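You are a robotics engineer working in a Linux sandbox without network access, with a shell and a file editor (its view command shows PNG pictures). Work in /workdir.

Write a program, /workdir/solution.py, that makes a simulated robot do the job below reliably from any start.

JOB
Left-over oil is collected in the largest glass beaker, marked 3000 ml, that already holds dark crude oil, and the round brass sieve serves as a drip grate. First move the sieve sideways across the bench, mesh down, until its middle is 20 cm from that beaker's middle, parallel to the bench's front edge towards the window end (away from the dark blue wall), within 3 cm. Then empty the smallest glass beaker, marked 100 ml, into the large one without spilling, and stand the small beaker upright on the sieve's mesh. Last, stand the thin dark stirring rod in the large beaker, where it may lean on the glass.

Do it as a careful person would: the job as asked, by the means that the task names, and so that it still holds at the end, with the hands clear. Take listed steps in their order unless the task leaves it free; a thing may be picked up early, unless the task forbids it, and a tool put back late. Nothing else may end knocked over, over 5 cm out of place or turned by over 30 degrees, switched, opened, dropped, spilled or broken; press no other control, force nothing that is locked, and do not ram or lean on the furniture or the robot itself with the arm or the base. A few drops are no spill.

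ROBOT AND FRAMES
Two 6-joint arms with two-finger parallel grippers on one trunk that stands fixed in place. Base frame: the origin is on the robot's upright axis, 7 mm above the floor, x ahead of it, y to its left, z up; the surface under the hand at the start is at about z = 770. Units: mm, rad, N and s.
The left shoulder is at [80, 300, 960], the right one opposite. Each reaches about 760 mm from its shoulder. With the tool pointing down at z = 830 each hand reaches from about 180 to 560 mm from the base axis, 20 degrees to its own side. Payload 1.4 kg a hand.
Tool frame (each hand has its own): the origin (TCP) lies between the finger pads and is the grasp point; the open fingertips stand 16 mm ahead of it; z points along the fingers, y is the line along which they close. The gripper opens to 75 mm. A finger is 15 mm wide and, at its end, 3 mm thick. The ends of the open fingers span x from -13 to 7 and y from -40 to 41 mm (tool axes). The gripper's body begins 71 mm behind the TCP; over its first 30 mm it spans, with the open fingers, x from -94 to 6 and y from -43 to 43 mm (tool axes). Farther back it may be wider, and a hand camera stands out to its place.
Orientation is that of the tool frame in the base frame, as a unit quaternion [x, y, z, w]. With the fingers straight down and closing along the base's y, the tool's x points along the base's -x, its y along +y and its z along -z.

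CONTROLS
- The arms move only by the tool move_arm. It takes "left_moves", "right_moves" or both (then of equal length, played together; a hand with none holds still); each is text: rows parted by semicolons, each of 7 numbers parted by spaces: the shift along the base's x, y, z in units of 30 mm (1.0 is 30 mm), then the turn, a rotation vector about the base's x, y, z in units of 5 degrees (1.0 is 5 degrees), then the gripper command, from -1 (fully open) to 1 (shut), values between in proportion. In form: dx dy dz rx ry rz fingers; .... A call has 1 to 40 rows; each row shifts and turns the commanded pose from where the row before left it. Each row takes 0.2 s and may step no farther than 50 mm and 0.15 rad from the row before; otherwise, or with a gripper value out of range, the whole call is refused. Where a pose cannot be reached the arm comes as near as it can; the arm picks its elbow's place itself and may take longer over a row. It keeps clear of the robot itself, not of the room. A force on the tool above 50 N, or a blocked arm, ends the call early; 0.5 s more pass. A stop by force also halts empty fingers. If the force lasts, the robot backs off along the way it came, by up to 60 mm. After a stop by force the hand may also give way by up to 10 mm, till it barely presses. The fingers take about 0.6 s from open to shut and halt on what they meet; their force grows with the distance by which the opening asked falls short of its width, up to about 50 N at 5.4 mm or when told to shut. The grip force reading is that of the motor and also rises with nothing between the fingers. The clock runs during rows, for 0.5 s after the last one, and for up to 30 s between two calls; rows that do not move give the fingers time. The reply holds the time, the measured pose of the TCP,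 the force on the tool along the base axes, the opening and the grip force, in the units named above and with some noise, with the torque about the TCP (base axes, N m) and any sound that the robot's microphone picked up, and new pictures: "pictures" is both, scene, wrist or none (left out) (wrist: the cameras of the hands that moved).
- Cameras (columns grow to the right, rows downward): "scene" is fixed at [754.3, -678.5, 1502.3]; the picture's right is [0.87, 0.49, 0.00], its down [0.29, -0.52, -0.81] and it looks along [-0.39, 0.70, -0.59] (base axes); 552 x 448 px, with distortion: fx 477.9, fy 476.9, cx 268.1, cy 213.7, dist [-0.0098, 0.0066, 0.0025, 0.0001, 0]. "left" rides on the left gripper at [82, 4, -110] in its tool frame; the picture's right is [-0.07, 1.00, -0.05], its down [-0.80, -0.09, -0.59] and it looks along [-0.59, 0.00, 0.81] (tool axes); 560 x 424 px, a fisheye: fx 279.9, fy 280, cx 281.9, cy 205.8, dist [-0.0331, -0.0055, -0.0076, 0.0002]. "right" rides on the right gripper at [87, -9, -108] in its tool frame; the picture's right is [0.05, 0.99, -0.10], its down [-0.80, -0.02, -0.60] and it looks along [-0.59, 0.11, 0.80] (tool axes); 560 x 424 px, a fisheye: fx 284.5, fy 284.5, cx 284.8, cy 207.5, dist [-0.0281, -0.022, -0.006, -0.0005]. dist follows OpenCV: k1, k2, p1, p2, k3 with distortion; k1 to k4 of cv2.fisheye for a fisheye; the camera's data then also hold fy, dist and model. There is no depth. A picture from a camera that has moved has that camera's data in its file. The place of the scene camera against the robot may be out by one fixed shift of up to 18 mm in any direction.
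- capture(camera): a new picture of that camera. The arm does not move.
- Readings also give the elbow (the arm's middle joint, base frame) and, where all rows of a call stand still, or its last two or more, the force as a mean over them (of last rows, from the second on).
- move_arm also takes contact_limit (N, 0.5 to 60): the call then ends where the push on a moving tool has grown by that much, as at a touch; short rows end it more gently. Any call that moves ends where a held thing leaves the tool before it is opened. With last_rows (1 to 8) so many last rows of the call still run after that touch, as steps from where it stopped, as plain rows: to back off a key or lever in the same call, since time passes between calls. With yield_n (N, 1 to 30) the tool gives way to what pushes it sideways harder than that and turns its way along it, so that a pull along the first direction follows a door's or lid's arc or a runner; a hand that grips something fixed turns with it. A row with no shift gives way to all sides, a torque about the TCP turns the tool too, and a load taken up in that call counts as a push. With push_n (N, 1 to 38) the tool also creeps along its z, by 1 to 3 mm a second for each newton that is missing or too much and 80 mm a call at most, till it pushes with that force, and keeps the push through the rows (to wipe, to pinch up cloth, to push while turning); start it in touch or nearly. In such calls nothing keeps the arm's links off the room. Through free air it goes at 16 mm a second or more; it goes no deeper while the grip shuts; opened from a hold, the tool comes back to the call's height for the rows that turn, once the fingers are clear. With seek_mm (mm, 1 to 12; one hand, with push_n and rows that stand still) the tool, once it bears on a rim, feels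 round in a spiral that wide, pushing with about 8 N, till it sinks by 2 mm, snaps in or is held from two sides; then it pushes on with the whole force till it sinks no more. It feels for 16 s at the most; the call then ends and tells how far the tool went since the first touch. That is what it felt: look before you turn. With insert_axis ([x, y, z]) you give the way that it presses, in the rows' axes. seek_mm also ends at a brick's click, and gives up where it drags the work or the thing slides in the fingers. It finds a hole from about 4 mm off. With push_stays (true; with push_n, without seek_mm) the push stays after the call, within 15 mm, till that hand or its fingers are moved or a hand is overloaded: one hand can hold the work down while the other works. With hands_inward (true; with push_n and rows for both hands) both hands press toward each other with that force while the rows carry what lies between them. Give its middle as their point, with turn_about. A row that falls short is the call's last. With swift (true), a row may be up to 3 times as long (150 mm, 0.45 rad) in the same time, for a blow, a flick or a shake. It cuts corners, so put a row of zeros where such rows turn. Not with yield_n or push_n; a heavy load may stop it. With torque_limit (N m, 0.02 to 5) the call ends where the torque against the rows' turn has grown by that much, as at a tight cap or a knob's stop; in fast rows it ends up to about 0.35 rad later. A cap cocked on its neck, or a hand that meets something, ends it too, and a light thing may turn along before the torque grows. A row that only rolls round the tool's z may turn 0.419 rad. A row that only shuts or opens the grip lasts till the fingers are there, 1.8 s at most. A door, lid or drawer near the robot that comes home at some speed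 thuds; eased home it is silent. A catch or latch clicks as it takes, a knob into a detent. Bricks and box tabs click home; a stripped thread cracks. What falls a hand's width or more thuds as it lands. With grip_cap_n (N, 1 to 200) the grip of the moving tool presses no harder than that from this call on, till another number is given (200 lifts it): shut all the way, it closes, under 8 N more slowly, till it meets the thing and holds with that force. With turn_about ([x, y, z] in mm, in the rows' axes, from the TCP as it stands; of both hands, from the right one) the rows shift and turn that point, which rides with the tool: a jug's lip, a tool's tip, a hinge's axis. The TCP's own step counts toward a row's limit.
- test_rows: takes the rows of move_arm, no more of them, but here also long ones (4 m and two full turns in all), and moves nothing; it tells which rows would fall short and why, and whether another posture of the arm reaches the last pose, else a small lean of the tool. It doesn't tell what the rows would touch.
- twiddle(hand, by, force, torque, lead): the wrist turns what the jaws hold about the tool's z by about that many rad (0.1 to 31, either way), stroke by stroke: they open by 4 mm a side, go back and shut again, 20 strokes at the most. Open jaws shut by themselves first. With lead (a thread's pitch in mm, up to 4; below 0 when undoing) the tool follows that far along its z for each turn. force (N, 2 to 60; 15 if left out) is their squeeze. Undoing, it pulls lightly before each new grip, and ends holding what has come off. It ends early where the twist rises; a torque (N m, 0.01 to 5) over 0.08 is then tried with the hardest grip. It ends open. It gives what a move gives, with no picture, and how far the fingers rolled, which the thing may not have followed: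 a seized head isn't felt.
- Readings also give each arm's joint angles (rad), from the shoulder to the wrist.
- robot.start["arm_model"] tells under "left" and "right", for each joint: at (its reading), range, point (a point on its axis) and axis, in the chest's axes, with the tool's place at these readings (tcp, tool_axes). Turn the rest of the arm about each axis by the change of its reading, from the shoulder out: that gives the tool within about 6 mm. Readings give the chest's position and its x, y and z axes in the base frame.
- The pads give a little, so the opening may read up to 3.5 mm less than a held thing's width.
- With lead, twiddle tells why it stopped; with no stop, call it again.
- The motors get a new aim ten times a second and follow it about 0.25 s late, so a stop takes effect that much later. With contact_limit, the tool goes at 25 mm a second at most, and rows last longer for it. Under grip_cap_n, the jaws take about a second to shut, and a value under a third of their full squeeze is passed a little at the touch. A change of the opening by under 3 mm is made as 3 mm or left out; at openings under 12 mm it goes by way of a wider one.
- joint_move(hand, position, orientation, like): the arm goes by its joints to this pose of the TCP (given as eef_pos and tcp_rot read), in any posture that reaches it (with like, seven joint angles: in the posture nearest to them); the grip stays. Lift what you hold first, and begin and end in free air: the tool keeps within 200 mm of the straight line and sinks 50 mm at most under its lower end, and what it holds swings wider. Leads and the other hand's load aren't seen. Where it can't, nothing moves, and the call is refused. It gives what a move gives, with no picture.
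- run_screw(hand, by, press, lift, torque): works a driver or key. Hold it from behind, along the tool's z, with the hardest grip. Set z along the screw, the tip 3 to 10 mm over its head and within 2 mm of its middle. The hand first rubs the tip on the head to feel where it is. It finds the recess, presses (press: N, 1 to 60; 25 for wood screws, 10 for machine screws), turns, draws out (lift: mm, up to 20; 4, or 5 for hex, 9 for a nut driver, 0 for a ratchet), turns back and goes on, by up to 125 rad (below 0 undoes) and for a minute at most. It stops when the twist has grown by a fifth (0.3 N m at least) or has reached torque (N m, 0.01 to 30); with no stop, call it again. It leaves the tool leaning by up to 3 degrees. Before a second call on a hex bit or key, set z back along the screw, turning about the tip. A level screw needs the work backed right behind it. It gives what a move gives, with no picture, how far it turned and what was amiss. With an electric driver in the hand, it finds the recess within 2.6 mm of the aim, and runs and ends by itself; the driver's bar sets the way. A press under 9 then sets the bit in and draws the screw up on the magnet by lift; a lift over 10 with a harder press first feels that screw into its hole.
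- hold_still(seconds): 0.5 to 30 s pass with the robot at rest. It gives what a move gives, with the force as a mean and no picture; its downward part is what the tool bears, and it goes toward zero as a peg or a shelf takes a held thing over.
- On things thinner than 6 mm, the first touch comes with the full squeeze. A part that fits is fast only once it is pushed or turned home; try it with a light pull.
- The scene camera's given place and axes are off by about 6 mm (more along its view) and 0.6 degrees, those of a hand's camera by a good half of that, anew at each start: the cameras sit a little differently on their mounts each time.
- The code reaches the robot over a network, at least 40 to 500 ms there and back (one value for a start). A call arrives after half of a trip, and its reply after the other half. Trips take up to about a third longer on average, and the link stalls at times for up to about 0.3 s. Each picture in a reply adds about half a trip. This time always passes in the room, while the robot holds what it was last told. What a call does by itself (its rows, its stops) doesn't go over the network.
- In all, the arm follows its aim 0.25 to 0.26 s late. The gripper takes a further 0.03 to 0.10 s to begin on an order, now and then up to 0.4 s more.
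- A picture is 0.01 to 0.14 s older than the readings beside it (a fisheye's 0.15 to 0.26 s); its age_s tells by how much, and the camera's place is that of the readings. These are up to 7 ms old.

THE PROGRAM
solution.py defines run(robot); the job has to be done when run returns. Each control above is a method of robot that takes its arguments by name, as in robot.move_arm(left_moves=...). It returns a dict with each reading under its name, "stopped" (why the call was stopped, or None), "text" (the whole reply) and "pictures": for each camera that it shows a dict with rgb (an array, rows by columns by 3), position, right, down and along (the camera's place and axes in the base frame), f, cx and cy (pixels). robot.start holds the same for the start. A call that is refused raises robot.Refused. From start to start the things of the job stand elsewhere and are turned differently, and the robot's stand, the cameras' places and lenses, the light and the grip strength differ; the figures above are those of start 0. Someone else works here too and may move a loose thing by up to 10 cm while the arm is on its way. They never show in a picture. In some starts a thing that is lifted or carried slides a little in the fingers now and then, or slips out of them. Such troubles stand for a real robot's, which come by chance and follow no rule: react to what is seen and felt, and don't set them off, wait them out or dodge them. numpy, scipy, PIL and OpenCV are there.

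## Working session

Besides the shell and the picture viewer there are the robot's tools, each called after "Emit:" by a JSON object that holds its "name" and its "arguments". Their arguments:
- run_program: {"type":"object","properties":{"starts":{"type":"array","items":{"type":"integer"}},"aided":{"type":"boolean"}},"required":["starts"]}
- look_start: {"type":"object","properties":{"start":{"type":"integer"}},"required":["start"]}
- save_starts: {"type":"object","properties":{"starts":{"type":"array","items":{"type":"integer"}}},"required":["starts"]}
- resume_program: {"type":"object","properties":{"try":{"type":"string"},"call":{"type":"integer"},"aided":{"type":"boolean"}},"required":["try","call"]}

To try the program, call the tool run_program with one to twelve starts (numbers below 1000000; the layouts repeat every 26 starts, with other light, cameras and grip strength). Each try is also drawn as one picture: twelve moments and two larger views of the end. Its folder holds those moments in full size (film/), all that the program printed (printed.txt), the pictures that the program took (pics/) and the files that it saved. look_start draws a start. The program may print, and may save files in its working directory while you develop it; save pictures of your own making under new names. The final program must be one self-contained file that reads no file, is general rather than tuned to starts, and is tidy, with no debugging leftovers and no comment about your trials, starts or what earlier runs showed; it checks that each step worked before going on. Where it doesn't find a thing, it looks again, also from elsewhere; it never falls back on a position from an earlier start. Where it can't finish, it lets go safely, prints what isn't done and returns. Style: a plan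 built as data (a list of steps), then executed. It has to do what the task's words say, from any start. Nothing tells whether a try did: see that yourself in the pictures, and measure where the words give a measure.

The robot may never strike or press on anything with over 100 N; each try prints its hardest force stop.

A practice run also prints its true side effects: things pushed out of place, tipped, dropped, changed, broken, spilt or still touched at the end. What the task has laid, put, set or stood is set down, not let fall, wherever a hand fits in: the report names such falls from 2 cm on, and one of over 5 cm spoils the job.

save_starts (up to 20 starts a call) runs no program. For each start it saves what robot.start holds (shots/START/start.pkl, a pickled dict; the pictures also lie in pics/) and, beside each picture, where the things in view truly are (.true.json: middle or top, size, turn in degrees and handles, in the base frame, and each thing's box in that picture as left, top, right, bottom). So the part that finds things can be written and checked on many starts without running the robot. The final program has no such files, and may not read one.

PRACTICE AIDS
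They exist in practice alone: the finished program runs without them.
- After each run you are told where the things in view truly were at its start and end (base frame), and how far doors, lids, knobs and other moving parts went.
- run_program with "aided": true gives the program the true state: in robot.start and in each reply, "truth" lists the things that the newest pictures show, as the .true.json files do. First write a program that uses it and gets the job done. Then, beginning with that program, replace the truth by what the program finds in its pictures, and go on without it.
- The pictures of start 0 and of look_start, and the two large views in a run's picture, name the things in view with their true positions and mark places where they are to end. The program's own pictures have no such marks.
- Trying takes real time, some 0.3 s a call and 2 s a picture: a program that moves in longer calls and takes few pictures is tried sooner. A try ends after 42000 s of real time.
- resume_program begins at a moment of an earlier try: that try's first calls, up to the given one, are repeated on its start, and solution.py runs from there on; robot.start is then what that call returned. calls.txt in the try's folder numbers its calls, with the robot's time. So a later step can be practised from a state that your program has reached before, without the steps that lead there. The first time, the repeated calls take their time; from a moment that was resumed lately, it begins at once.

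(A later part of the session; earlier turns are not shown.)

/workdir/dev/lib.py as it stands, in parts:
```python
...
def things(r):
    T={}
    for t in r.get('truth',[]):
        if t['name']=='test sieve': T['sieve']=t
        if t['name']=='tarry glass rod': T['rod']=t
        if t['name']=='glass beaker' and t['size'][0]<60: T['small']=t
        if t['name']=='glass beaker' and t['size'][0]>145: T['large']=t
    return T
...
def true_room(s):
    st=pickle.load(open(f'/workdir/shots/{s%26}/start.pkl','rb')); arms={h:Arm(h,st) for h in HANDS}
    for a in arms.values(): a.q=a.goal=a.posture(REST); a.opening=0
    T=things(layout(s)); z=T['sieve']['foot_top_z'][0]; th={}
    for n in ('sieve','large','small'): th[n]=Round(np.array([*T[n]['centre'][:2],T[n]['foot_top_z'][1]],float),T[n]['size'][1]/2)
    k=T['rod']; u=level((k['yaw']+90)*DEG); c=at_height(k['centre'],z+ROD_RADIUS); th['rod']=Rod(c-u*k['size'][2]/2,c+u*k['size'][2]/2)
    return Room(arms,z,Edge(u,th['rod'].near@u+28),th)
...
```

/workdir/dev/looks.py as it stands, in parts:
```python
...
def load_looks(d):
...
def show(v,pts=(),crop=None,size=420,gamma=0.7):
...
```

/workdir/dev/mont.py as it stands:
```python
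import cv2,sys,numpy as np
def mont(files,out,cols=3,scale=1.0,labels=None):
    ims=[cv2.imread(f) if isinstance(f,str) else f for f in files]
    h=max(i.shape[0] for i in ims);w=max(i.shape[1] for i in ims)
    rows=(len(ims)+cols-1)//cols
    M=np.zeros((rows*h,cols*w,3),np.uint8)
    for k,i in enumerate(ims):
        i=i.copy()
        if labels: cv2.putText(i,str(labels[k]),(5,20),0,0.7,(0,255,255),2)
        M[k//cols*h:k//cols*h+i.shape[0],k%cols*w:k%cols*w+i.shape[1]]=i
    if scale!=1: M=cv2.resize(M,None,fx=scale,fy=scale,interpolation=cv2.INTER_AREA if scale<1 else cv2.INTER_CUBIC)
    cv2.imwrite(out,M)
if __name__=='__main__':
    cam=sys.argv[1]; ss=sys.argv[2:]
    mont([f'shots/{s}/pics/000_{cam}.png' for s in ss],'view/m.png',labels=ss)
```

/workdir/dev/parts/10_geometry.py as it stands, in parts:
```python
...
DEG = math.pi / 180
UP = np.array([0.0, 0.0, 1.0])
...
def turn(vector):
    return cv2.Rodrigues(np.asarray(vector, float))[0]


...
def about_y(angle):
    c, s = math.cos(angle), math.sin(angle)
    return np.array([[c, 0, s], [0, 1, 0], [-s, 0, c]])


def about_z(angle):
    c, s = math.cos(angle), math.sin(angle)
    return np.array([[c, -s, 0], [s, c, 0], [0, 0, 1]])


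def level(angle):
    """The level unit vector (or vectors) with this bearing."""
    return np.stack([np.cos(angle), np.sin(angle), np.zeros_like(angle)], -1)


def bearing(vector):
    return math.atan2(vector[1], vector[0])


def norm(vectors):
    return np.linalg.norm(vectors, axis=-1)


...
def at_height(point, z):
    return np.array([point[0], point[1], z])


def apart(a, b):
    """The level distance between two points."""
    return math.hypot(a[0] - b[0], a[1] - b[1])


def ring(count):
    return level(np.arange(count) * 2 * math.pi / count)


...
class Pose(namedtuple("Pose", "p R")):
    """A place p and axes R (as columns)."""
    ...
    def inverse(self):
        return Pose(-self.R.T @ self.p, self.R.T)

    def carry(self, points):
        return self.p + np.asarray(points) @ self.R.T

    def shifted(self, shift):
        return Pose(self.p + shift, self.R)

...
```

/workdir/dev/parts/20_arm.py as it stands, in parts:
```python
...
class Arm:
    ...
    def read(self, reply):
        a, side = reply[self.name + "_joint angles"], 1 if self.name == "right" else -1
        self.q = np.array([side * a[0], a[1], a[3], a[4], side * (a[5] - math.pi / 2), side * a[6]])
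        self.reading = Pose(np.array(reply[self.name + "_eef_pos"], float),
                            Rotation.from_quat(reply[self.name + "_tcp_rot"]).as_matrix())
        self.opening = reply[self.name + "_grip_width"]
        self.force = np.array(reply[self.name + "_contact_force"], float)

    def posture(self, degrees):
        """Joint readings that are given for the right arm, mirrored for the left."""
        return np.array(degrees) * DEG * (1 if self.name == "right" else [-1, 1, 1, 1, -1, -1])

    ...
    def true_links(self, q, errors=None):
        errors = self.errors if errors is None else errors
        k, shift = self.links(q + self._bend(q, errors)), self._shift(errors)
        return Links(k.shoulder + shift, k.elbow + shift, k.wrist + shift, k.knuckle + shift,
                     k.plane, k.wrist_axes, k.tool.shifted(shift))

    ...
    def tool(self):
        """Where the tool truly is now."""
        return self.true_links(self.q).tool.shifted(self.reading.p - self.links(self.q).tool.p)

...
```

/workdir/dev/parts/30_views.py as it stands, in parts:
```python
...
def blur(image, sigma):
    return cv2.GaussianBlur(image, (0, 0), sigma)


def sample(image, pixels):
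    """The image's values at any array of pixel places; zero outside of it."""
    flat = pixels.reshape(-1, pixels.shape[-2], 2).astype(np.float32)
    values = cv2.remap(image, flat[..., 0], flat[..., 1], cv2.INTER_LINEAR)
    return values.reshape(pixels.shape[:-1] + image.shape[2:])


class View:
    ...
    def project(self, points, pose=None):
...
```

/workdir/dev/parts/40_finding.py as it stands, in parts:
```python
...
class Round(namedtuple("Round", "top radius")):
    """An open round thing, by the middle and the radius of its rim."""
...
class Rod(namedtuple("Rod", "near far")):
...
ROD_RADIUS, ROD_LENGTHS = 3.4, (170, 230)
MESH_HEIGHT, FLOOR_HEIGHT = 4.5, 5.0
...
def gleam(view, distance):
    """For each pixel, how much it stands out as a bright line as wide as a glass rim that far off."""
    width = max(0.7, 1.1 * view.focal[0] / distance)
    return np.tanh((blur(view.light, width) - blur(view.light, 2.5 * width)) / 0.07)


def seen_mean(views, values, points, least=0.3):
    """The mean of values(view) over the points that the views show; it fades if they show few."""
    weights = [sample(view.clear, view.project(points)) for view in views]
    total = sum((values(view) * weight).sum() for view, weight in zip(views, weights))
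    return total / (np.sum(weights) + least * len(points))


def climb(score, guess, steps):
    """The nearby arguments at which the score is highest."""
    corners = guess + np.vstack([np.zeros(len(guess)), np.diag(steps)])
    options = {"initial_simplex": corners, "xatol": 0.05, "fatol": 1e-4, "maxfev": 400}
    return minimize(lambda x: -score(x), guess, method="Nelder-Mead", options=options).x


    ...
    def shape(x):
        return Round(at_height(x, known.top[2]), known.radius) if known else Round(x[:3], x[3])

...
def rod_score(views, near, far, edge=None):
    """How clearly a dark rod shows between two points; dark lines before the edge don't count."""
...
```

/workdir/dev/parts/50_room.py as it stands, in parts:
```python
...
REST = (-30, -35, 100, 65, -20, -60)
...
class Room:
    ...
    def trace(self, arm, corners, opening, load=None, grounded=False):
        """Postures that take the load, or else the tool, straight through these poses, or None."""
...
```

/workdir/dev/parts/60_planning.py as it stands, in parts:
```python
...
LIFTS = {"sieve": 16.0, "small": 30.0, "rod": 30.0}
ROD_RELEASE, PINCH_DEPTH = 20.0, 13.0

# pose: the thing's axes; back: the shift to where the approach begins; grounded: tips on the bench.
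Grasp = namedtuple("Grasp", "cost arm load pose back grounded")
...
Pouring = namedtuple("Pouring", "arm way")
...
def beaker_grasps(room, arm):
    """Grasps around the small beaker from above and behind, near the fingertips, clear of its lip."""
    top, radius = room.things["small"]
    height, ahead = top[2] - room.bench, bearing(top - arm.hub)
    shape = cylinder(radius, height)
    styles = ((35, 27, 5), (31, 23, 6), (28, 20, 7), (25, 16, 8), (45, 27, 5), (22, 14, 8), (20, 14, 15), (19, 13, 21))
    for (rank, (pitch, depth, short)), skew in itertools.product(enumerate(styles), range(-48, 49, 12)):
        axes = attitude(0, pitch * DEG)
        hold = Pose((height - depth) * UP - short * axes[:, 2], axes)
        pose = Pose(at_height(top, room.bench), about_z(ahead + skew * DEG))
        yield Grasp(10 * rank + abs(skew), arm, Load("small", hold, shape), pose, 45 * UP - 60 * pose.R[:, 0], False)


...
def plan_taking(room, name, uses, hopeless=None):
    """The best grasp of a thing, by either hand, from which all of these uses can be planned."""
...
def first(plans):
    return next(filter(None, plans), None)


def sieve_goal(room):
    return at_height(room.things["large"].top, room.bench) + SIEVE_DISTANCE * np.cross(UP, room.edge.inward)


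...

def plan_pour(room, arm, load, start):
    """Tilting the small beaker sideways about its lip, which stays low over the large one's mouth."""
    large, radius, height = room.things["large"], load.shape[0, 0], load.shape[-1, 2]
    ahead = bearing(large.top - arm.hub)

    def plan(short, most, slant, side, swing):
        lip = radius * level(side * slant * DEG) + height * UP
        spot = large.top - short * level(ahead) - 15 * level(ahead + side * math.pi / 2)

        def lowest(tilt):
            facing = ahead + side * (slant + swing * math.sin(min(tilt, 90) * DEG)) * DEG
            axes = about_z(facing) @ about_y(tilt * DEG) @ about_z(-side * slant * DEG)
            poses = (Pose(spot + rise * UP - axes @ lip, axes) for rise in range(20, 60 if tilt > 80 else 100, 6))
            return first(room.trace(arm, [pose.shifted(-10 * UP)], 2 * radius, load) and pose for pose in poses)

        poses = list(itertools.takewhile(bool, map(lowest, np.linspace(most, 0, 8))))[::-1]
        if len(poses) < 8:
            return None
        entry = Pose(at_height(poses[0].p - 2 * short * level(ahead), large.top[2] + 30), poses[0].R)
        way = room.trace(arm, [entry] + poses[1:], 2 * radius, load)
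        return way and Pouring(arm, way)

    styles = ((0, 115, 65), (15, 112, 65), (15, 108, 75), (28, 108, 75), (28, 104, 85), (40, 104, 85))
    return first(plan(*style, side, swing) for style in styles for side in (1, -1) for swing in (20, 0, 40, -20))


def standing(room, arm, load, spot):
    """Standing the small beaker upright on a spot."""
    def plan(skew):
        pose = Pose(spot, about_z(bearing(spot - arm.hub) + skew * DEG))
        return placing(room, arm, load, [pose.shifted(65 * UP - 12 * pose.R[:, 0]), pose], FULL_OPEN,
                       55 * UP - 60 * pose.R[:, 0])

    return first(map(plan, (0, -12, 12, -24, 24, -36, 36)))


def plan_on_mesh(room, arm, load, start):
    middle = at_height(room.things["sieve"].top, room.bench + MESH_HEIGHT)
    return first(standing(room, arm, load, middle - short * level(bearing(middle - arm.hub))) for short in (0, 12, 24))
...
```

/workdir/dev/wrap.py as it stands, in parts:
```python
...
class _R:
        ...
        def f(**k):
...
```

```bash
cd /workdir/dev && export OMP_NUM_THREADS=1 OPENBLAS_NUM_THREADS=1 && python3 - <<'E'
p='parts/60_planning.py'; s=open(p).read()
old=s[s.index("def plan_pour"):s.index("def standing")]
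new='''def plan_pour(room, arm, load, start):
    """Tilting the small beaker about its lip, which stays low over the large one's mouth.

    The lip lies at a slant to the side of straight ahead. The slant is kept as small as the arm
    allows, so that the oil runs out in front of the lower finger.
    """
    large, radius, height = room.things["large"], load.shape[0, 0], load.shape[-1, 2]
    ahead = bearing(large.top - arm.hub)
    finger_edge = load.hold.p[0] + 8

    def plan(spare, short, side, yaw):
        spot = large.top - short * level(ahead) - 10 * level(ahead + side * math.pi / 2)
        most_slant = math.acos(np.clip((finger_edge + spare) / radius, 0.35, 1)) / DEG

        def tilted(tilt, slant, rise):
            lip = level(side * slant * DEG)
            axes = turn(tilt * DEG * np.cross(UP, lip))
            axes = about_z(ahead + side * yaw * DEG - bearing(axes @ load.hold.R[:, 2])) @ axes
            pose = Pose(spot + rise * UP - axes @ (radius * lip + height * UP), axes)
            return room.trace(arm, [pose, pose.shifted(-POUR_SPARE * UP)], 2 * radius, load) and pose

        def lowest(tilt):
            slants = np.arange(40, most_slant + 2.5 + max(0, tilt - 92), 5) if tilt > 45 else [most_slant]
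            rises = range(20, 70 if tilt > 70 else 105, 6)
            return first(tilted(tilt, slant, rise) for slant in slants for rise in rises)

        poses = list(itertools.takewhile(bool, map(lowest, POUR_TILTS[::-1])))[::-1]
        if len(poses) < len(POUR_TILTS):
            return None
        entry = Pose(at_height(poses[0].p - short * level(ahead), large.top[2] + 32), poses[0].R)
        way = room.trace(arm, [entry] + poses[1:], 2 * radius, load)
        return way and Pouring(arm, way)

    styles = ((12, 0), (12, 15), (8, 0), (8, 15), (8, 28), (5, 28), (5, 38))
    return first(plan(*style, side, yaw) for style in styles for yaw in (20, 0, 40, 60) for side in (1, -1))


'''
s=s.replace(old,new).replace("ROD_RELEASE, PINCH_DEPTH = 20.0, 13.0\n","ROD_RELEASE, PINCH_DEPTH = 20.0, 13.0\nPOUR_TILTS, POUR_SPARE = (0, 20, 40, 55, 68, 80, 92, 106), 12.0\n")
s=s.replace("styles = ((35, 27, 5), (31, 23, 6), (28, 20, 7), (25, 16, 8), (45, 27, 5), (22, 14, 8), (20, 14, 15), (19, 13, 21))","styles = ((36, 29, 1), (35, 27, 5), (31, 23, 6), (28, 20, 7), (25, 16, 8), (45, 27, 5), (22, 14, 8))")
open(p,'w').write(s)
E
cat > test_pour.py <<'E'
from lib import *
np.set_printoptions(precision=0)
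for s in map(int,sys.argv[1:]):
    room=true_room(s); room.things['sieve']=Round(at_height(sieve_goal(room),room.things['sieve'].top[2]),room.things['sieve'].radius); t0=time.time()
    t=first(plan_taking(room,'small',u) for u in ([plan_pour,plan_on_mesh],[plan_pour]))
    if not t: print(s,'NONE',round(time.time()-t0)); continue
    arm,load=t.arm,t.grasp.load; t1=time.time()-t0; w=plan_pour(room,arm,load,None).way; R=[]
    for q in w:
        P=arm.true_links(q).tool@load.hold.inverse(); g=-P.R[2]; lip=P.carry(load.shape[0,0]*level(bearing(g))+load.shape[-1,2]*UP)-room.things['large'].top
        R.append([math.acos(min(1,P.R[2,2]))/DEG,bearing(g)/DEG,norm(lip[:2]),lip[2]])
    R=np.array(R); f=lambda k:np.interp([55,68,80,92,105],R[:,0],R[:,k])
    print(' '.join(f"{s} {arm.name[0]} p{math.asin(-load.hold.R[2,2])/DEG:.0f} slant{f(1)} off{f(2).max():.0f} rise{f(3)} qend{w[-1][3:]/DEG} n{len(w)} jump{abs(np.diff(w,axis=0)).max()/DEG:.0f} t{t1:.0f}".replace('.','').split()))
E
seq 0 25 | xargs -n13 -P2 python3 test_pour.py | sort -n
```

```text
0 r p36 slant[40 40 40 55 69] off30 rise[56 38 20 26 43] qend[ -51 3 -114] n47 jump6 t0
1 r p36 slant[55 45 45 55 69] off30 rise[56 44 26 26 48] qend[ -28 2 -115] n45 jump8 t1
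2 r p36 slant[40 40 45 55 69] off10 rise[56 44 32 38 60] qend[ -29 2 -114] n45 jump7 t0
3 r p36 slant[40 40 45 55 69] off30 rise[56 44 26 26 43] qend[ -41 2 -115] n46 jump8 t0
4 r p36 slant[50 40 45 55 69] off10 rise[56 44 32 38 60] qend[ -27 2 -115] n45 jump12 t0
5 r p36 slant[45 40 45 55 69] off10 rise[50 44 32 38 60] qend[ -32 2 -115] n45 jump8 t0
6 r p36 slant[40 40 45 55 69] off30 rise[56 38 26 26 43] qend[ -45 2 -115] n46 jump6 t0
7 NONE 8
8 r p36 slant[45 40 45 55 69] off30 rise[56 44 26 26 43] qend[ -42 2 -115] n46 jump8 t0
9 r p36 slant[50 40 45 55 69] off18 rise[56 44 26 26 59] qend[ -33 2 -115] n46 jump11 t0
10 NONE 0
11 r p36 slant[50 40 45 55 69] off10 rise[56 44 32 38 60] qend[ -27 2 -115] n45 jump13 t0
12 r p36 slant[40 40 40 55 69] off30 rise[56 44 26 26 43] qend[ -50 3 -114] n48 jump6 t0
13 r p36 slant[50 40 45 55 69] off30 rise[56 44 26 26 48] qend[ -34 2 -115] n45 jump14 t1
14 r p36 slant[55 45 45 55 69] off39 rise[56 44 26 26 43] qend[ -32 2 -115] n45 jump7 t1
15 r p31 slant[65 55 40 50 68] off39 rise[56 44 26 20 37] qend[ -32 2 -114] n45 jump16 t6
16 r p36 slant[55 40 45 55 69] off30 rise[56 44 26 26 43] qend[ -38 2 -115] n45 jump16 t0
17 r p36 slant[40 40 45 55 69] off10 rise[56 44 32 38 60] qend[ -37 2 -114] n45 jump6 t0
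18 r p36 slant[50 40 45 55 69] off18 rise[56 44 26 26 59] qend[ -32 2 -115] n46 jump10 t0
19 r p36 slant[50 40 45 55 69] off10 rise[56 44 32 38 60] qend[ -32 2 -115] n45 jump11 t0
20 r p36 slant[50 40 45 55 69] off30 rise[56 44 26 26 48] qend[ -37 2 -115] n45 jump11 t0
21 r p36 slant[50 40 45 55 69] off10 rise[56 44 32 38 60] qend[ -27 2 -115] n45 jump12 t0
22 r p36 slant[40 40 45 55 69] off30 rise[56 44 26 26 43] qend[ -46 2 -115] n46 jump7 t0
23 r p36 slant[40 40 40 55 69] off30 rise[56 44 26 26 43] qend[ -49 2 -114] n48 jump6 t0
24 r p28 slant[65 55 45 50 68] off39 rise[56 44 32 20 31] qend[ -30 2 -113] n43 jump16 t7
25 r p31 slant[60 55 40 50 68] off39 rise[56 44 26 20 37] qend[ -32 2 -114] n45 jump14 t6
```

```bash
cd /workdir/dev && export OMP_NUM_THREADS=1 OPENBLAS_NUM_THREADS=1 && python3 - <<'E'
p='parts/60_planning.py'; s=open(p).read()
s=s.replace("0.35, 1)) / DEG","0.25, 1)) / DEG").replace("np.arange(40, most_slant","np.arange(45, most_slant")
s=s.replace("return room.trace(arm, [pose, pose.shifted(-POUR_SPARE * UP)], 2 * radius, load) and pose","""leeway = [pose.shifted(5 * level(ahead)), pose.shifted(-POUR_SPARE * UP)]
            return room.trace(arm, leeway, 2 * radius, load) and pose""")
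s=s.replace("styles = ((12, 0), (12, 15), (8, 0), (8, 15), (8, 28), (5, 28), (5, 38))","styles = ((9, 8), (8, 18), (8, 28), (5, 28), (5, 36), (2, 40))")
open(p,'w').write(s)
E
echo 0 1 3 4 7 8 13 14 15 16 24 25 | xargs -n6 -P2 python3 test_pour.py | sort -n
```

```text
0 r p36 slant[45 45 45 55 69] off30 rise[56 38 26 26 43] qend[ -51 3 -114] n46 jump6 t0
1 r p36 slant[55 45 45 55 69] off38 rise[56 44 26 26 43] qend[ -30 2 -115] n45 jump7 t0
3 r p36 slant[45 45 45 55 69] off30 rise[56 44 26 26 43] qend[ -41 2 -115] n46 jump6 t0
4 r p36 slant[50 45 45 55 69] off21 rise[56 44 26 26 54] qend[ -29 2 -115] n45 jump6 t0
7 NONE 10
8 r p36 slant[45 45 45 55 69] off30 rise[56 44 26 26 43] qend[ -42 2 -115] n46 jump6 t0
13 r p36 slant[55 45 45 55 69] off30 rise[56 38 26 26 48] qend[ -34 2 -115] n45 jump6 t0
14 r p36 slant[55 45 45 55 69] off38 rise[56 44 26 26 43] qend[ -32 2 -115] n45 jump8 t0
15 r p31 slant[65 55 45 50 68] off41 rise[56 44 26 20 37] qend[ -32 2 -114] n44 jump9 t7
16 r p36 slant[55 45 45 55 69] off30 rise[56 44 26 26 43] qend[ -38 2 -115] n45 jump6 t0
24 r p28 slant[65 60 50 50 68] off38 rise[56 44 32 20 37] qend[ -28 2 -113] n43 jump7 t8
25 r p31 slant[65 55 45 50 68] off38 rise[56 44 26 20 37] qend[ -32 2 -114] n44 jump9 t6
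```

```bash
cd /workdir/dev && export OMP_NUM_THREADS=1 OPENBLAS_NUM_THREADS=1 && python3 - <<'E'
p='parts/60_planning.py'; s=open(p).read()
old=s[s.index("    def plan(spare, short, side, yaw):"):s.index("    styles = ((9, 8)")]
new='''    def plan(spare, short, side, yaw):
        middle = large.top - 10 * level(ahead + side * math.pi / 2)
        most_slant = math.acos(np.clip((finger_edge + spare) / radius, 0.25, 1)) / DEG

        def tilted(tilt, slant, rise):
            lip = level(side * slant * DEG)
            axes = turn(tilt * DEG * np.cross(UP, lip))
            axes = about_z(ahead + side * yaw * DEG - bearing(axes @ load.hold.R[:, 2])) @ axes
            spot = middle - short * max(1, 2 - tilt / 45) * level(ahead) + rise * UP
            pose = Pose(spot - axes @ (radius * lip + height * UP), axes)
            leeway = [pose.shifted(5 * level(ahead)), pose.shifted(-POUR_SPARE * UP)]
            return room.trace(arm, leeway, 2 * radius, load) and pose

        def lowest(tilt):
            slants = np.arange(45, most_slant + 2.5 + max(0, tilt - 92), 5) if tilt > 45 else [most_slant]
            rises = range(20, 70 if tilt > 50 else 100, 6) if tilt else [height + 30]
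            return first(tilted(tilt, slant, rise) for slant in slants for rise in rises)

        poses = list(itertools.takewhile(bool, map(lowest, POUR_TILTS[::-1])))[::-1]
        way = len(poses) == len(POUR_TILTS) and room.trace(arm, poses, 2 * radius, load)
        return way and Pouring(arm, way)

'''
s=s.replace(old,new)
open(p,'w').write(s)
E
echo 0 1 7 14 15 16 24 25 | xargs -n4 -P2 python3 test_pour.py | sort -n
```

```text
0 r p36 slant[45 45 45 55 69] off30 rise[56 38 26 26 43] qend[ -51 3 -114] n46 jump6 t0
1 r p36 slant[55 45 45 55 69] off30 rise[56 44 26 26 48] qend[ -28 2 -115] n45 jump8 t0
7 NONE 10
14 r p36 slant[55 45 45 55 69] off38 rise[56 44 26 26 43] qend[ -32 2 -115] n45 jump8 t0
15 r p35 slant[65 55 45 55 69] off41 rise[56 44 26 26 37] qend[ -35 2 -114] n44 jump8 t5
16 r p36 slant[55 45 45 55 69] off30 rise[56 44 26 26 43] qend[ -38 2 -115] n45 jump6 t0
24 r p31 slant[65 60 45 50 68] off41 rise[56 44 26 20 37] qend[ -31 2 -114] n44 jump11 t6
25 r p35 slant[65 55 45 55 69] off41 rise[56 44 26 26 37] qend[ -35 2 -114] n44 jump8 t5
```

```bash
cd /workdir/dev && export OMP_NUM_THREADS=1 OPENBLAS_NUM_THREADS=1 && cat > t1.py <<'E'
from lib import *
room=true_room(7); room.things['sieve']=Round(at_height(sieve_goal(room),room.things['sieve'].top[2]),room.things['sieve'].radius)
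arm=room.arms['right']; large=room.things['large']; ahead=bearing(large.top-arm.hub)
loads={round(math.asin(-g.load.hold.R[2,2])/DEG):g.load for g in beaker_grasps(room,arm) if room.trace(arm,[g.pose@g.load.hold],75)}
for p,load in loads.items():
  radius,height=load.shape[0,0],load.shape[-1,2]
  for side,yaw in ((1,0),(1,10),(1,20),(-1,0)):
    out=[]
    for tilt in POUR_TILTS:
        ok=[]
        for slant in range(45,91,5):
            for rise in range(20,105,6):
                lip=level(side*slant*DEG); axes=turn(tilt*DEG*np.cross(UP,lip)); axes=about_z(ahead+side*yaw*DEG-bearing(axes@load.hold.R[:,2]))@axes
                spot=large.top-10*level(ahead+side*math.pi/2)-40*max(1,2-tilt/45)*level(ahead)+rise*UP; pose=Pose(spot-axes@(radius*lip+height*UP),axes)
                if room.trace(arm,[pose.shifted(5*level(ahead)),pose.shifted(-12*UP)],2*radius,load): ok.append((slant,rise))
        out.append(f"{tilt}:{ok[0] if ok else None}")
    print(p,side,yaw,*out)
E
python3 t1.py
```

```text
36 1 0 0:(45, 92) 20:None 40:None 55:(85, 56) 68:(70, 44) 80:(60, 26) 92:(55, 26) 106:(70, 44)
36 1 10 0:None 20:None 40:None 55:(85, 50) 68:(70, 38) 80:(55, 20) 92:(60, 26) 106:(75, 44)
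36 1 20 0:None 20:None 40:None 55:(85, 44) 68:(70, 26) 80:(60, 20) 92:(70, 32) 106:(75, 44)
36 -1 0 0:(45, 92) 20:None 40:None 55:(85, 56) 68:(70, 44) 80:(60, 26) 92:(55, 26) 106:(70, 44)
35 1 0 0:(45, 92) 20:None 40:None 55:(80, 56) 68:(70, 44) 80:(55, 26) 92:(55, 26) 106:(70, 38)
35 1 10 0:(45, 92) 20:None 40:None 55:(80, 50) 68:(70, 38) 80:(55, 20) 92:(60, 26) 106:(75, 44)
35 1 20 0:None 20:None 40:None 55:(85, 44) 68:(70, 32) 80:(60, 20) 92:(70, 32) 106:(75, 38)
35 -1 0 0:(45, 92) 20:None 40:None 55:(80, 56) 68:(70, 44) 80:(55, 26) 92:(55, 26) 106:(70, 38)
31 1 0 0:(45, 92) 20:None 40:(90, 68) 55:(80, 56) 68:(70, 44) 80:(60, 32) 92:(50, 20) 106:(70, 38)
31 1 10 0:(45, 92) 20:None 40:(90, 68) 55:(80, 50) 68:(70, 44) 80:(55, 26) 92:(60, 20) 106:(75, 38)
31 1 20 0:(45, 92) 20:None 40:None 55:(80, 50) 68:(70, 32) 80:(60, 20) 92:(65, 26) 106:(75, 38)
31 -1 0 0:(45, 92) 20:None 40:(90, 68) 55:(80, 56) 68:(70, 44) 80:(60, 32) 92:(50, 20) 106:(70, 38)
28 1 0 0:(45, 92) 20:(85, 86) 40:(85, 68) 55:(75, 56) 68:(70, 44) 80:(60, 32) 92:(50, 20) 106:(70, 32)
28 1 10 0:(45, 92) 20:(90, 86) 40:(85, 68) 55:(75, 56) 68:(70, 44) 80:(55, 26) 92:(60, 20) 106:(75, 38)
28 1 20 0:(45, 92) 20:None 40:(90, 62) 55:(80, 50) 68:(70, 38) 80:(60, 20) 92:(65, 26) 106:(75, 38)
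28 -1 0 0:(45, 92) 20:(85, 86) 40:(85, 68) 55:(75, 56) 68:(70, 44) 80:(60, 32) 92:(50, 20) 106:(70, 32)
25 1 0 0:(45, 92) 20:(75, 86) 40:(80, 74) 55:(75, 56) 68:(65, 44) 80:(60, 32) 92:(45, 20) 106:(70, 32)
25 1 10 0:(45, 92) 20:(80, 86) 40:(80, 68) 55:(75, 56) 68:(65, 44) 80:(55, 26) 92:(55, 20) 106:(75, 32)
25 1 20 0:(45, 92) 20:(90, 86) 40:(85, 68) 55:(75, 50) 68:(70, 38) 80:(60, 26) 92:(65, 20) 106:(75, 32)
25 -1 0 0:(45, 92) 20:(75, 86) 40:(80, 74) 55:(75, 56) 68:(65, 44) 80:(60, 32) 92:(45, 20) 106:(70, 32)
45 1 0 0:None 20:None 40:None 55:(90, 50) 68:(70, 38) 80:(50, 20) 92:(60, 32) 106:(75, 50)
45 1 10 0:None 20:None 40:None 55:(90, 44) 68:(70, 26) 80:(55, 26) 92:(65, 32) 106:(75, 50)
45 1 20 0:None 20:None 40:None 55:(90, 32) 68:(70, 26) 80:(65, 26) 92:(70, 32) 106:(75, 44)
45 -1 0 0:None 20:None 40:None 55:(90, 50) 68:(70, 38) 80:(50, 20) 92:(60, 32) 106:(75, 50)
```

```bash
cd /workdir/dev && export OMP_NUM_THREADS=1 OPENBLAS_NUM_THREADS=1 && sed -i 's/if tilt > 45 else \[most_slant\]/if tilt > 45 else [most_slant, 90]/' parts/60_planning.py && echo 1 7 14 15 24 25 | xargs -n3 -P2 python3 test_pour.py | sort -n
cat > t2.py <<'E'
from looks import *
def find_hold(views,arm):
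    name,hold,shape=arm.load; pose=arm.tool@hold.inverse(); tool=arm.tool
    def slid(x): 
        spin=about_y(x[2]*DEG); return Pose(hold.p+[x[0],0,x[1]],spin@hold.R)
    if name=='small':
        r,h=shape[0,0],shape[-1,2]; rings=np.vstack([r*ring(48)+h*UP,(r-1)*ring(48)+2*UP])
        images={v:gleam(v,norm(v.pose.p-tool.p)) for v in views}
        def score(x):
            P=(tool@slid(x).inverse()).carry(rings); return seen_mean(views,lambda v:sample(images[v],v.project(P)),P)
        grid=itertools.product(range(-9,10,3),np.arange(-5,26,1.5),range(-12,13,4))
    else:
        def score(x):
            return rod_score(views,*(tool@slid([x[0],0,x[2]]).inverse()).carry(shape[[0,-1]]))
        grid=itertools.product(range(-12,13,3),[0],np.arange(-40,41,1.5))
    g=max(grid,key=score); b=climb(score,np.array(g,float),[1,1,1]); return b,score(b),slid(b)
for d in sys.argv[1:]:
  for L in load_looks(d):
    for a in L['arms'].values():
      if a.load and a.load.name!='sieve' and len(L['views'])==3:
        t=L['truth'][a.load.name]; out=f"{d[-2:]} {L['n']} {a.load.name[:2]}"
        for V in (L['views'],[v for v in L['views'] if v.arm is a]):
            t0=time.time(); b,sc,h=find_hold(V,a); P=a.tool@h.inverse()
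            out+=f" | {b.round().astype(int)} {sc:.2f} e{(t['centre']-P.carry([0,0,a.load.shape[-1,2]/2])).round().astype(int)} {math.acos(P.R[2,2])/DEG:.0f}/{t['tilt']}"
        print(' '.join(out.split()))
E
echo 011_start30 011_start31 011_start37 011_start41 010_start13 011_start49 | xargs -n3 -P2 python3 t2.py
```

```text
1 r p36 slant[55 45 45 55 69] off30 rise[56 44 26 26 48] qend[ -28 2 -115] n46 jump8 t0
7 r p28 slant[75 70 60 50 68] off41 rise[56 44 32 20 31] qend[ -24 2 -113] n41 jump8 t9
14 r p36 slant[60 50 45 55 69] off30 rise[56 44 26 26 48] qend[ -30 2 -115] n46 jump7 t0
15 r p36 slant[70 55 60 70 75] off41 rise[50 26 20 32 43] qend[ -39 -25 -113] n40 jump10 t4
24 r p36 slant[70 60 45 55 69] off41 rise[56 44 26 26 43] qend[ -32 2 -115] n45 jump10 t4
25 r p36 slant[70 55 60 70 75] off41 rise[50 32 20 32 43] qend[ -40 -25 -113] n40 jump10 t4
30 88 sm | [6 1 8] 0.22 e[ 5 0 -1] 9/1 | [1 4 0] 0.19 e[2 0 1] 0/1
30 93 sm | [ 1 3 -1] 0.23 e[ 2 -1 0] 1/1 | [ 8 1 -8] 0.21 e[11 1 -2] 8/1
30 98 sm | [ 4 2 -6] 0.22 e[ 7 0 -1] 6/0 | [ 8 1 -9] 0.21 e[12 2 -3] 9/0
30 102 sm | [ 0 3 -1] 0.22 e[2 0 0] 1/0 | [ 8 1 -9] 0.22 e[12 2 -3] 9/0
30 107 sm | [ 1 2 -4] 0.26 e[4 1 0] 4/0 | [ 6 1 -8] 0.25 e[ 9 2 -2] 8/0
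30 118 sm | [ 0 11 0] 0.52 e[-1 3 -1] 1/2 | [-5 11 -2] 0.38 e[-5 1 -1] 1/2
30 123 sm | [ 9 8 12] 0.49 e[ 4 3 -4] 12/2 | [-2 11 -1] 0.37 e[-1 0 0] 0/2
31 69 sm | [ 2 2 -4] 0.25 e[ 4 -1 -1] 4/1 | [-3 7 9] 0.24 e[-3 -4 3] 8/1
31 81 sm | [ 0 0 -2] 0.37 e[ 1 -2 -4] 2/0 | [ 7 -1 -17] 0.42 e[ 9 5 -7] 17/0
31 117 ro | [0 0 0] 0.39 e[-2 1 -1] 91/89 | [ 6 1 -31] 0.39 e[ 2 0 -7] 122/89
31 155 ro | [ 2 -2 -1] 0.65 e[ 3 1 -4] 9/171 | [-5 0 0] 0.44 e[-5 -3 -4] 10/171
37 64 sm | [2 3 0] 0.29 e[ 3 -2 2] 1/1 | [ 4 6 -17] 0.30 e[10 1 4] 17/1
37 76 sm | [ 3 1 -10] 0.37 e[ 5 3 -3] 9/1 | [ 7 3 -16] 0.42 e[ 9 6 -3] 16/1
37 107 ro | [6 1 3] 0.62 e[ 1 -4 1] 14/11 | [-9 -1 7] 0.60 e[-13 7 -6] 17/11
41 71 sm | [ 2 5 -4] 0.21 e[ 3 -1 0] 5/1 | [ 0 14 -5] 0.25 e[ 2 -1 9] 6/1
41 83 sm | [ 4 2 -10] 0.31 e[ 5 1 -3] 9/1 | [ 2 2 -11] 0.31 e[ 3 0 -3] 11/1
41 112 sm | [ 0 5 -3] 0.46 e[ 0 -2 -1] 2/0 | [-3 5 -3] 0.50 e[-3 -1 0] 3/0
41 151 ro | [ 1 0 -1] 0.27 e[-1 -2 -2] 91/90 | [-16 3 11] 0.43 e[-3 -1 15] 79/90
41 215 ro | [-1 1 0] 0.40 e[-3 1 -1] 89/90 | [-9 0 6] 0.40 e[-5 2 7] 84/90
41 247 ro | [-3 0 -1] 0.58 e[-4 4 1] 25/25 | [-3 1 -3] 0.54 e[0 5 3] 22/25
13 63 sm | [ 2 2 -4] 0.27 e[ 3 -1 0] 5/2 | [ 2 3 -1] 0.27 e[ 3 -2 0] 3/2
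13 75 sm | [ 0 -2 -9] 0.30 e[ 9 -2 -8] 8/1 | [ 8 -2 -13] 0.42 e[ 16 3 -10] 12/1
13 103 ro | [ 20 -11 -4] 0.48 e[ 18 -19 -1] 21/26 | [ 6 0 -31] 0.49 e[ 40 -34 10] 6/26
49 72 sm | [ 3 4 -2] 0.33 e[ 2 -2 -1] 2/1 | [-2 8 8] 0.28 e[-5 -4 3] 8/1
49 82 sm | [ 1 2 -2] 0.43 e[ 1 -1 -2] 2/1 | [ 10 2 -16] 0.41 e[10 6 -4] 16/1
49 115 ro | [-2 0 1] 0.26 e[-3 0 1] 90/89 | [-1 0 16] 0.36 e[-6 2 -1] 75/89
49 153 ro | [-2 -1 2] 0.38 e[ 0 0 -5] 12/168 | [-3 1 -1] 0.38 e[ 4 2 -2] 9/168
```

```bash
cd /workdir/dev && export OMP_NUM_THREADS=1 OPENBLAS_NUM_THREADS=1 && python3 - <<'E'
p='parts/60_planning.py'; s=open(p).read()
s=s.replace("""    finger_edge = load.hold.p[0] + 8

    def plan(spare, short, side, yaw):""","""
    def plan(most_slant, short, side, yaw):""")
s=s.replace("""        most_slant = math.acos(np.clip((finger_edge + spare) / radius, 0.25, 1)) / DEG
""","")
s=s.replace("""            slants = np.arange(45, most_slant + 2.5 + max(0, tilt - 92), 5) if tilt > 45 else [most_slant, 90]
""","""            limit = np.interp(tilt, (55, 92, 106), (most_slant, 57, 72))
            slants = np.arange(45, limit, 5) if tilt > 45 else (limit, 90)
""")
s=s.replace("styles = ((9, 8), (8, 18), (8, 28), (5, 28), (5, 36), (2, 40))","""styles = [(57, 8), (57, 18), (57, 28)]
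    if load.hold.p[0] < -3:
        styles += [(67, 28), (72, 36), (79, 40)]""")
open(p,'w').write(s)
E
echo 1 7 14 15 24 25 | xargs -n3 -P2 python3 test_pour.py | sort -n
cat > t2.py <<'E'
from looks import *
def find_standing_rod(views,bench,large,length):
    floor,inner=at_height(large.top,bench+FLOOR_HEIGHT+ROD_RADIUS),large.radius-2*ROD_RADIUS
    feet=np.vstack([r*ring(int(r/1.5)+1) for r in np.linspace(0,inner,8)])[:,None]
    heads=inner*ring(90)-feet; heads=heads+np.sqrt((length-2*ROD_RADIUS)**2-norm(heads)**2)[...,None]*UP
    points=(floor+feet[...,None,:]+heads[...,None,:]*np.linspace(0.5,1,16)[:,None]).reshape(-1,16,3)
    tot=0;seen=0.5; per=[]
    for v in views:
        px=v.project(points); w=sample(v.clear,px); s=(sample(-gleam(v,norm(v.pose.p-large.top)/2),px)*w).mean(1); per.append(s); tot=tot+s; seen=seen+w.mean(1)
    k=np.argmax(tot/seen); return (tot/seen)[k],points[k,0],[round(float(s[k]),2) for s in per]
for d in sys.argv[1:]:
  LL=[L for L in load_looks(d) if len(L['views'])==3 and all(norm(a.q-a.posture(REST))<.1 for a in L['arms'].values())]; out=d[-7:]
  for L in LL[:2]+LL[-1:]:
    t=L['truth']['rod']; sc,m,per=find_standing_rod(L['views'],L['room'].bench,L['room'].things['large'],L['room'].things['rod'].length)
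    out+=f" | IN {sc:.2f} {per} {(m-t['centre']).round()}" if abs(t['tilt']-90)>20 else f" | {sc:.2f}"
  print(out)
E
echo 010_start{0,1,7,9,13} 011_start{31,32,37,41,42,49,28} | xargs -n3 -P2 python3 t2.py
```

```text
1 r p36 slant[55 45 45 55 69] off30 rise[56 44 26 26 48] qend[ -28 2 -115] n48 jump8 t0
7 r p28 slant[75 70 60 50 68] off41 rise[56 44 32 20 31] qend[ -24 2 -113] n41 jump8 t4
14 r p35 slant[60 50 45 55 69] off30 rise[56 44 26 26 43] qend[ -31 2 -114] n43 jump7 t1
15 r p35 slant[70 55 45 55 69] off38 rise[56 44 26 26 37] qend[ -34 2 -114] n44 jump9 t2
24 r p35 slant[70 60 45 55 69] off38 rise[56 44 26 26 37] qend[ -32 2 -114] n45 jump11 t2
25 r p35 slant[65 55 45 55 69] off38 rise[56 44 26 26 37] qend[ -35 2 -114] n44 jump8 t2
_start9 | 0.55 | 0.45 | IN 0.53 [0.88, 0.44, 0.53] [ 1. -3.  3.]
start13 | 0.43 | 0.44 | IN 0.59 [0.88, 0.91, 0.27] [ 4. -3. -0.]
start31 | 0.37 | 0.37 | IN 0.36 [0.92, 0.2, 0.13] [33. 22. 20.]
_start0 | 0.35 | 0.36 | IN 0.38 [0.52, 0.26, 0.55] [-4. -7.  0.]
_start1 | 0.39 | 0.29 | IN 0.31 [0.26, 0.38, 0.44] [-2. -7. -1.]
_start7 | 0.47 | 0.34 | IN 0.41 [0.45, 0.72, 0.28] [ 7. -1.  2.]
start42 | 0.34 | 0.26 | IN 0.33 [0.51, 0.48, 0.17] [-42.  38.  22.]
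start49 | 0.31 | 0.30 | IN 0.30 [0.58, 0.16, 0.3] [ 6. -5.  5.]
start28 | 0.45 | 0.47 | 0.46
start32 | 0.32 | 0.30 | IN 0.33 [0.3, 0.52, 0.33] [57. 32. 31.]
start37 | 0.53 | 0.49 | IN 0.48 [0.77, 0.53, 0.38] [40. 60. 33.]
start41 | 0.44 | 0.45 | IN 0.44 [0.96, 0.17, 0.41] [-67. -16.  32.]
```

```bash
cd /workdir/dev && export OMP_NUM_THREADS=1 OPENBLAS_NUM_THREADS=1 && cat > t2.py <<'E'
from looks import *
def find_standing_rod(views,before,bench,large,length):
    floor,inner=at_height(large.top,bench+FLOOR_HEIGHT+ROD_RADIUS),large.radius-2*ROD_RADIUS
    feet=np.vstack([r*ring(int(r/1.5)+1) for r in np.linspace(0,inner,8)])[:,None]
    heads=inner*ring(90)-feet; heads=heads+np.sqrt((length-2*ROD_RADIUS)**2-norm(heads)**2)[...,None]*UP
    points=(floor+feet[...,None,:]+heads[...,None,:]*np.linspace(0.5,1,16)[:,None]).reshape(-1,16,3)
    tot=0;seen=0.5; per=[]
    for v,b in zip(views,before):
        px,pb=v.project(points),b.project(points); w=sample(v.clear,px)*sample(b.clear,pb); d=norm(v.pose.p-large.top)/2
        s=((np.minimum(sample(gleam(b,d),pb),0)-np.minimum(sample(gleam(v,d),px),0))*w).mean(1); per.append(s); tot=tot+s; seen=seen+w.mean(1)
    k=np.argmax(tot/seen); return (tot/seen)[k],points[k,0],[round(float(s[k]),2) for s in per]
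for d in sys.argv[1:]:
  LL=[L for L in load_looks(d) if len(L['views'])==3 and all(norm(a.q-a.posture(REST))<.1 for a in L['arms'].values())]; out=d[-7:]
  for B,L in list(zip(LL,LL[1:]))[-3:]:
    t=L['truth']['rod']; sc,m,per=find_standing_rod(L['views'],B['views'],L['room'].bench,L['room'].things['large'],L['room'].things['rod'].length)
    out+=f" | IN {sc:.2f} {per} {(m-t['centre']).round()}" if abs(t['tilt']-90)>20 else f" | {sc:.2f}"
  print(out)
E
echo 010_start{0,1,7,9,13} 011_start{31,32,37,41,42,49,28} | xargs -n3 -P2 python3 t2.py
cat > t3.py <<'E'
from looks import *
ims=[];lab=[]
D=['010_start1','011_start32','011_start42','011_start49','011_start31']
LL=[load_looks(d)[-1] for d in D]
for k in range(3):
  for d,L in zip(D,LL): ims.append(show(L['views'][k],(),(L['room'].things['large'].top-90*UP,135),250)); lab.append(d[-2:])
mont(ims,'/workdir/view/m.png',5,1,lab)
E
python3 t3.py
```

```text
_start9 | 0.09 | IN 0.22 [0.58, 0.06, 0.14] [17. 14.  3.]
start13 | 0.10 | IN 0.48 [0.62, 0.8, 0.25] [ 4. -3. -0.]
start31 | 0.11 | 0.04 | IN 0.28 [0.61, 0.01, 0.37] [  4. -14.  15.]
_start0 | 0.12 | 0.11 | IN 0.27 [0.37, 0.26, 0.31] [-4. -7.  0.]
_start1 | 0.06 | IN 0.19 [0.02, 0.67, -0.0] [ 5. -4.  5.]
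_start7 | 0.20 | 0.05 | IN 0.26 [0.11, 0.63, 0.18] [13.  2.  3.]
start42 | 0.05 | IN 0.26 [0.08, 0.61, 0.23] [ 5. -1.  4.]
start49 | 0.08 | 0.04 | IN 0.14 [0.33, 0.07, 0.09] [22. 17. 14.]
start28 | 0.05 | 0.05 | 0.05
start32 | 0.07 | IN 0.22 [0.48, 0.3, -0.01] [ 43. -40.  24.]
start37 | 0.05 | IN 0.26 [0.45, 0.17, 0.29] [-5. -8.  2.]
start41 | 0.03 | 0.17 | IN 0.25 [0.08, 0.74, 0.05] [-4.  4.  8.]
```

View /workdir/view/m.png

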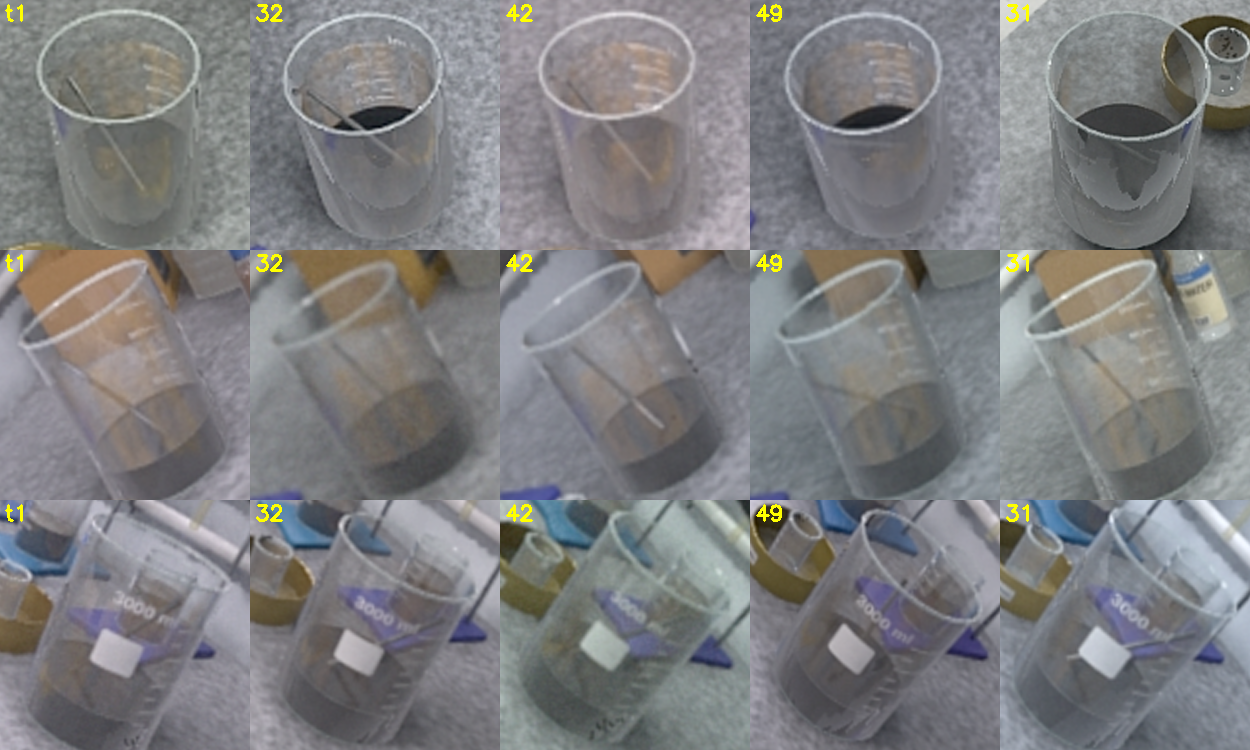

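```bash
cd /workdir/dev && export OMP_NUM_THREADS=1 OPENBLAS_NUM_THREADS=1 && cat > t2.py <<'E'
from looks import *
def find_standing_rod(views,before,bench,large,length,k):
    floor,inner=at_height(large.top,bench+FLOOR_HEIGHT+ROD_RADIUS),large.radius-2*ROD_RADIUS
    feet=np.vstack([r*ring(int(r/1.5)+1) for r in np.linspace(0,inner,8)])[:,None]
    heads=inner*ring(90)-feet; heads=heads+np.sqrt((length-2*ROD_RADIUS)**2-norm(heads)**2)[...,None]*UP
    points=(floor+feet[...,None,:]+heads[...,None,:]*np.linspace(0.45,1,20)[:,None]).reshape(-1,20,3)
    tot=0
    for v,b in zip(views,before):
        px,pb=v.project(points),b.project(points); w=sample(v.clear,px)*sample(b.clear,pb); d=norm(v.pose.p-large.top)/k
        s=(np.minimum(abs(sample(gleam(b,d),pb)-sample(gleam(v,d),px)),0.4)*w).mean(1); tot=tot+s-np.median(s)
    k=np.argmax(tot); return tot[k],points[k,2]
for d in sys.argv[1:]:
  LL=[L for L in load_looks(d) if len(L['views'])==3 and all(norm(a.q-a.posture(REST))<.1 for a in L['arms'].values())]; out=d[-7:]
  for B,L in list(zip(LL,LL[1:]))[-3:]:
    if apart(B['truth']['small']['centre'],B['truth']['sieve']['centre'])>50: continue
    t=L['truth']['rod']; out+=' | IN' if abs(t['tilt']-90)>20 else ' |'
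    for k in (1,1.6):
        sc,m=find_standing_rod(L['views'],B['views'],L['room'].bench,L['room'].things['large'],L['room'].things['rod'].length,k); out+=f" {sc:.2f}"+(f"({norm(m-t['centre']):.0f})" if abs(t['tilt']-90)>20 else '')
  print(out)
E
echo 010_start{0,1,7,9,13} 011_start{31,32,37,41,42,49,28,29,34} | xargs -n7 -P2 python3 t2.py
cat > t3.py <<'E'
from looks import *
for d in sys.argv[1:]:
  out=d[-2:]
  for L in load_looks(d):
    for a in L['arms'].values():
      if a.load and a.load.name=='small':
        v=[v for v in L['views'] if v.arm is a][0]; P=a.tool@a.load.hold.inverse(); P=P.shifted(UP*(L['truth']['small']['centre'][2]-P.p[2]-a.load.shape[-1,2]/2))
        band=lambda zs:np.exp(sample(blur(v.light,1.5),v.project(P.carry([(-20,y,z) for y in range(-14,15,2) for z in zs]))))
        lo,hi=band(range(7,17,2)),band(range(48,62,3)); out+=f" | {np.percentile(lo,25):.0f}-{np.percentile(lo,75):.0f}/{np.median(hi):.0f}={np.median(lo)/np.median(hi):.2f}"
  print(out)
E
echo 010_start{0,1,7,9,13} 011_start{31,32,37,41,42,49,28,29,34} | xargs -n7 -P2 python3 t3.py
```

```text
_start0 | 0.30 0.33 | IN 0.52(3) 0.54(3)
_start1 | IN 0.57(8) 0.57(8)
_start7 | IN 0.58(5) 0.62(4)
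_start9 | IN 0.68(4) 0.69(4)
start13 | IN 0.53(6) 0.56(2)
start31 | 0.17 0.16 | IN 0.70(9) 0.71(9)
start32 | IN 0.61(3) 0.62(3)
start37 | IN 0.58(12) 0.60(9)
start41 | 0.18 0.15 | 0.27 0.31 | IN 0.58(4) 0.60(13)
start42 | IN 0.60(8) 0.60(8)
start49 | 0.14 0.11 | IN 0.65(5) 0.65(6)
start28 | 0.19 0.19 | 0.19 0.19 | 0.23 0.23
start29 | 0.32 0.32 | 0.29 0.27 | 0.36 0.34
start34 | 0.23 0.23 | 0.23 0.22 | 0.27 0.27
t0 | 62-71/121=0.55 | 103-125/128=0.89
t1 | 71-82/133=0.57 | 143-177/171=0.94
t7 | 71-89/138=0.53 | 137-163/148=1.03 | 143-158/157=0.96
t9 | 61-76/131=0.50 | 105-127/126=0.93
13 | 69-81/131=0.55 | 102-143/128=1.01
31 | 69-74/151=0.47 | 64-69/129=0.51 | 121-138/135=0.94
32 | 64-75/146=0.46 | 57-64/122=0.48 | 106-131/121=0.99
37 | 66-73/142=0.48 | 70-81/140=0.54 | 133-157/153=0.95
41 | 66-86/149=0.47 | 64-77/135=0.49 | 105-121/127=0.89 | 106-128/145=0.79 | 135-146/151=0.92
42 | 69-73/150=0.48 | 62-71/126=0.51 | 119-132/139=0.90
49 | 61-65/128=0.49 | 59-68/120=0.52 | 101-119/119=0.94
28 | 61-81/119=0.56 | 59-64/115=0.52 | 116-128/121=1.00
29 | 68-72/151=0.47 | 67-73/131=0.52 | 127-148/132=1.04 | 124-143/130=1.01 | 123-140/126=1.01
34 | 63-66/122=0.52 | 58-72/121=0.55 | 97-123/135=0.81
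```

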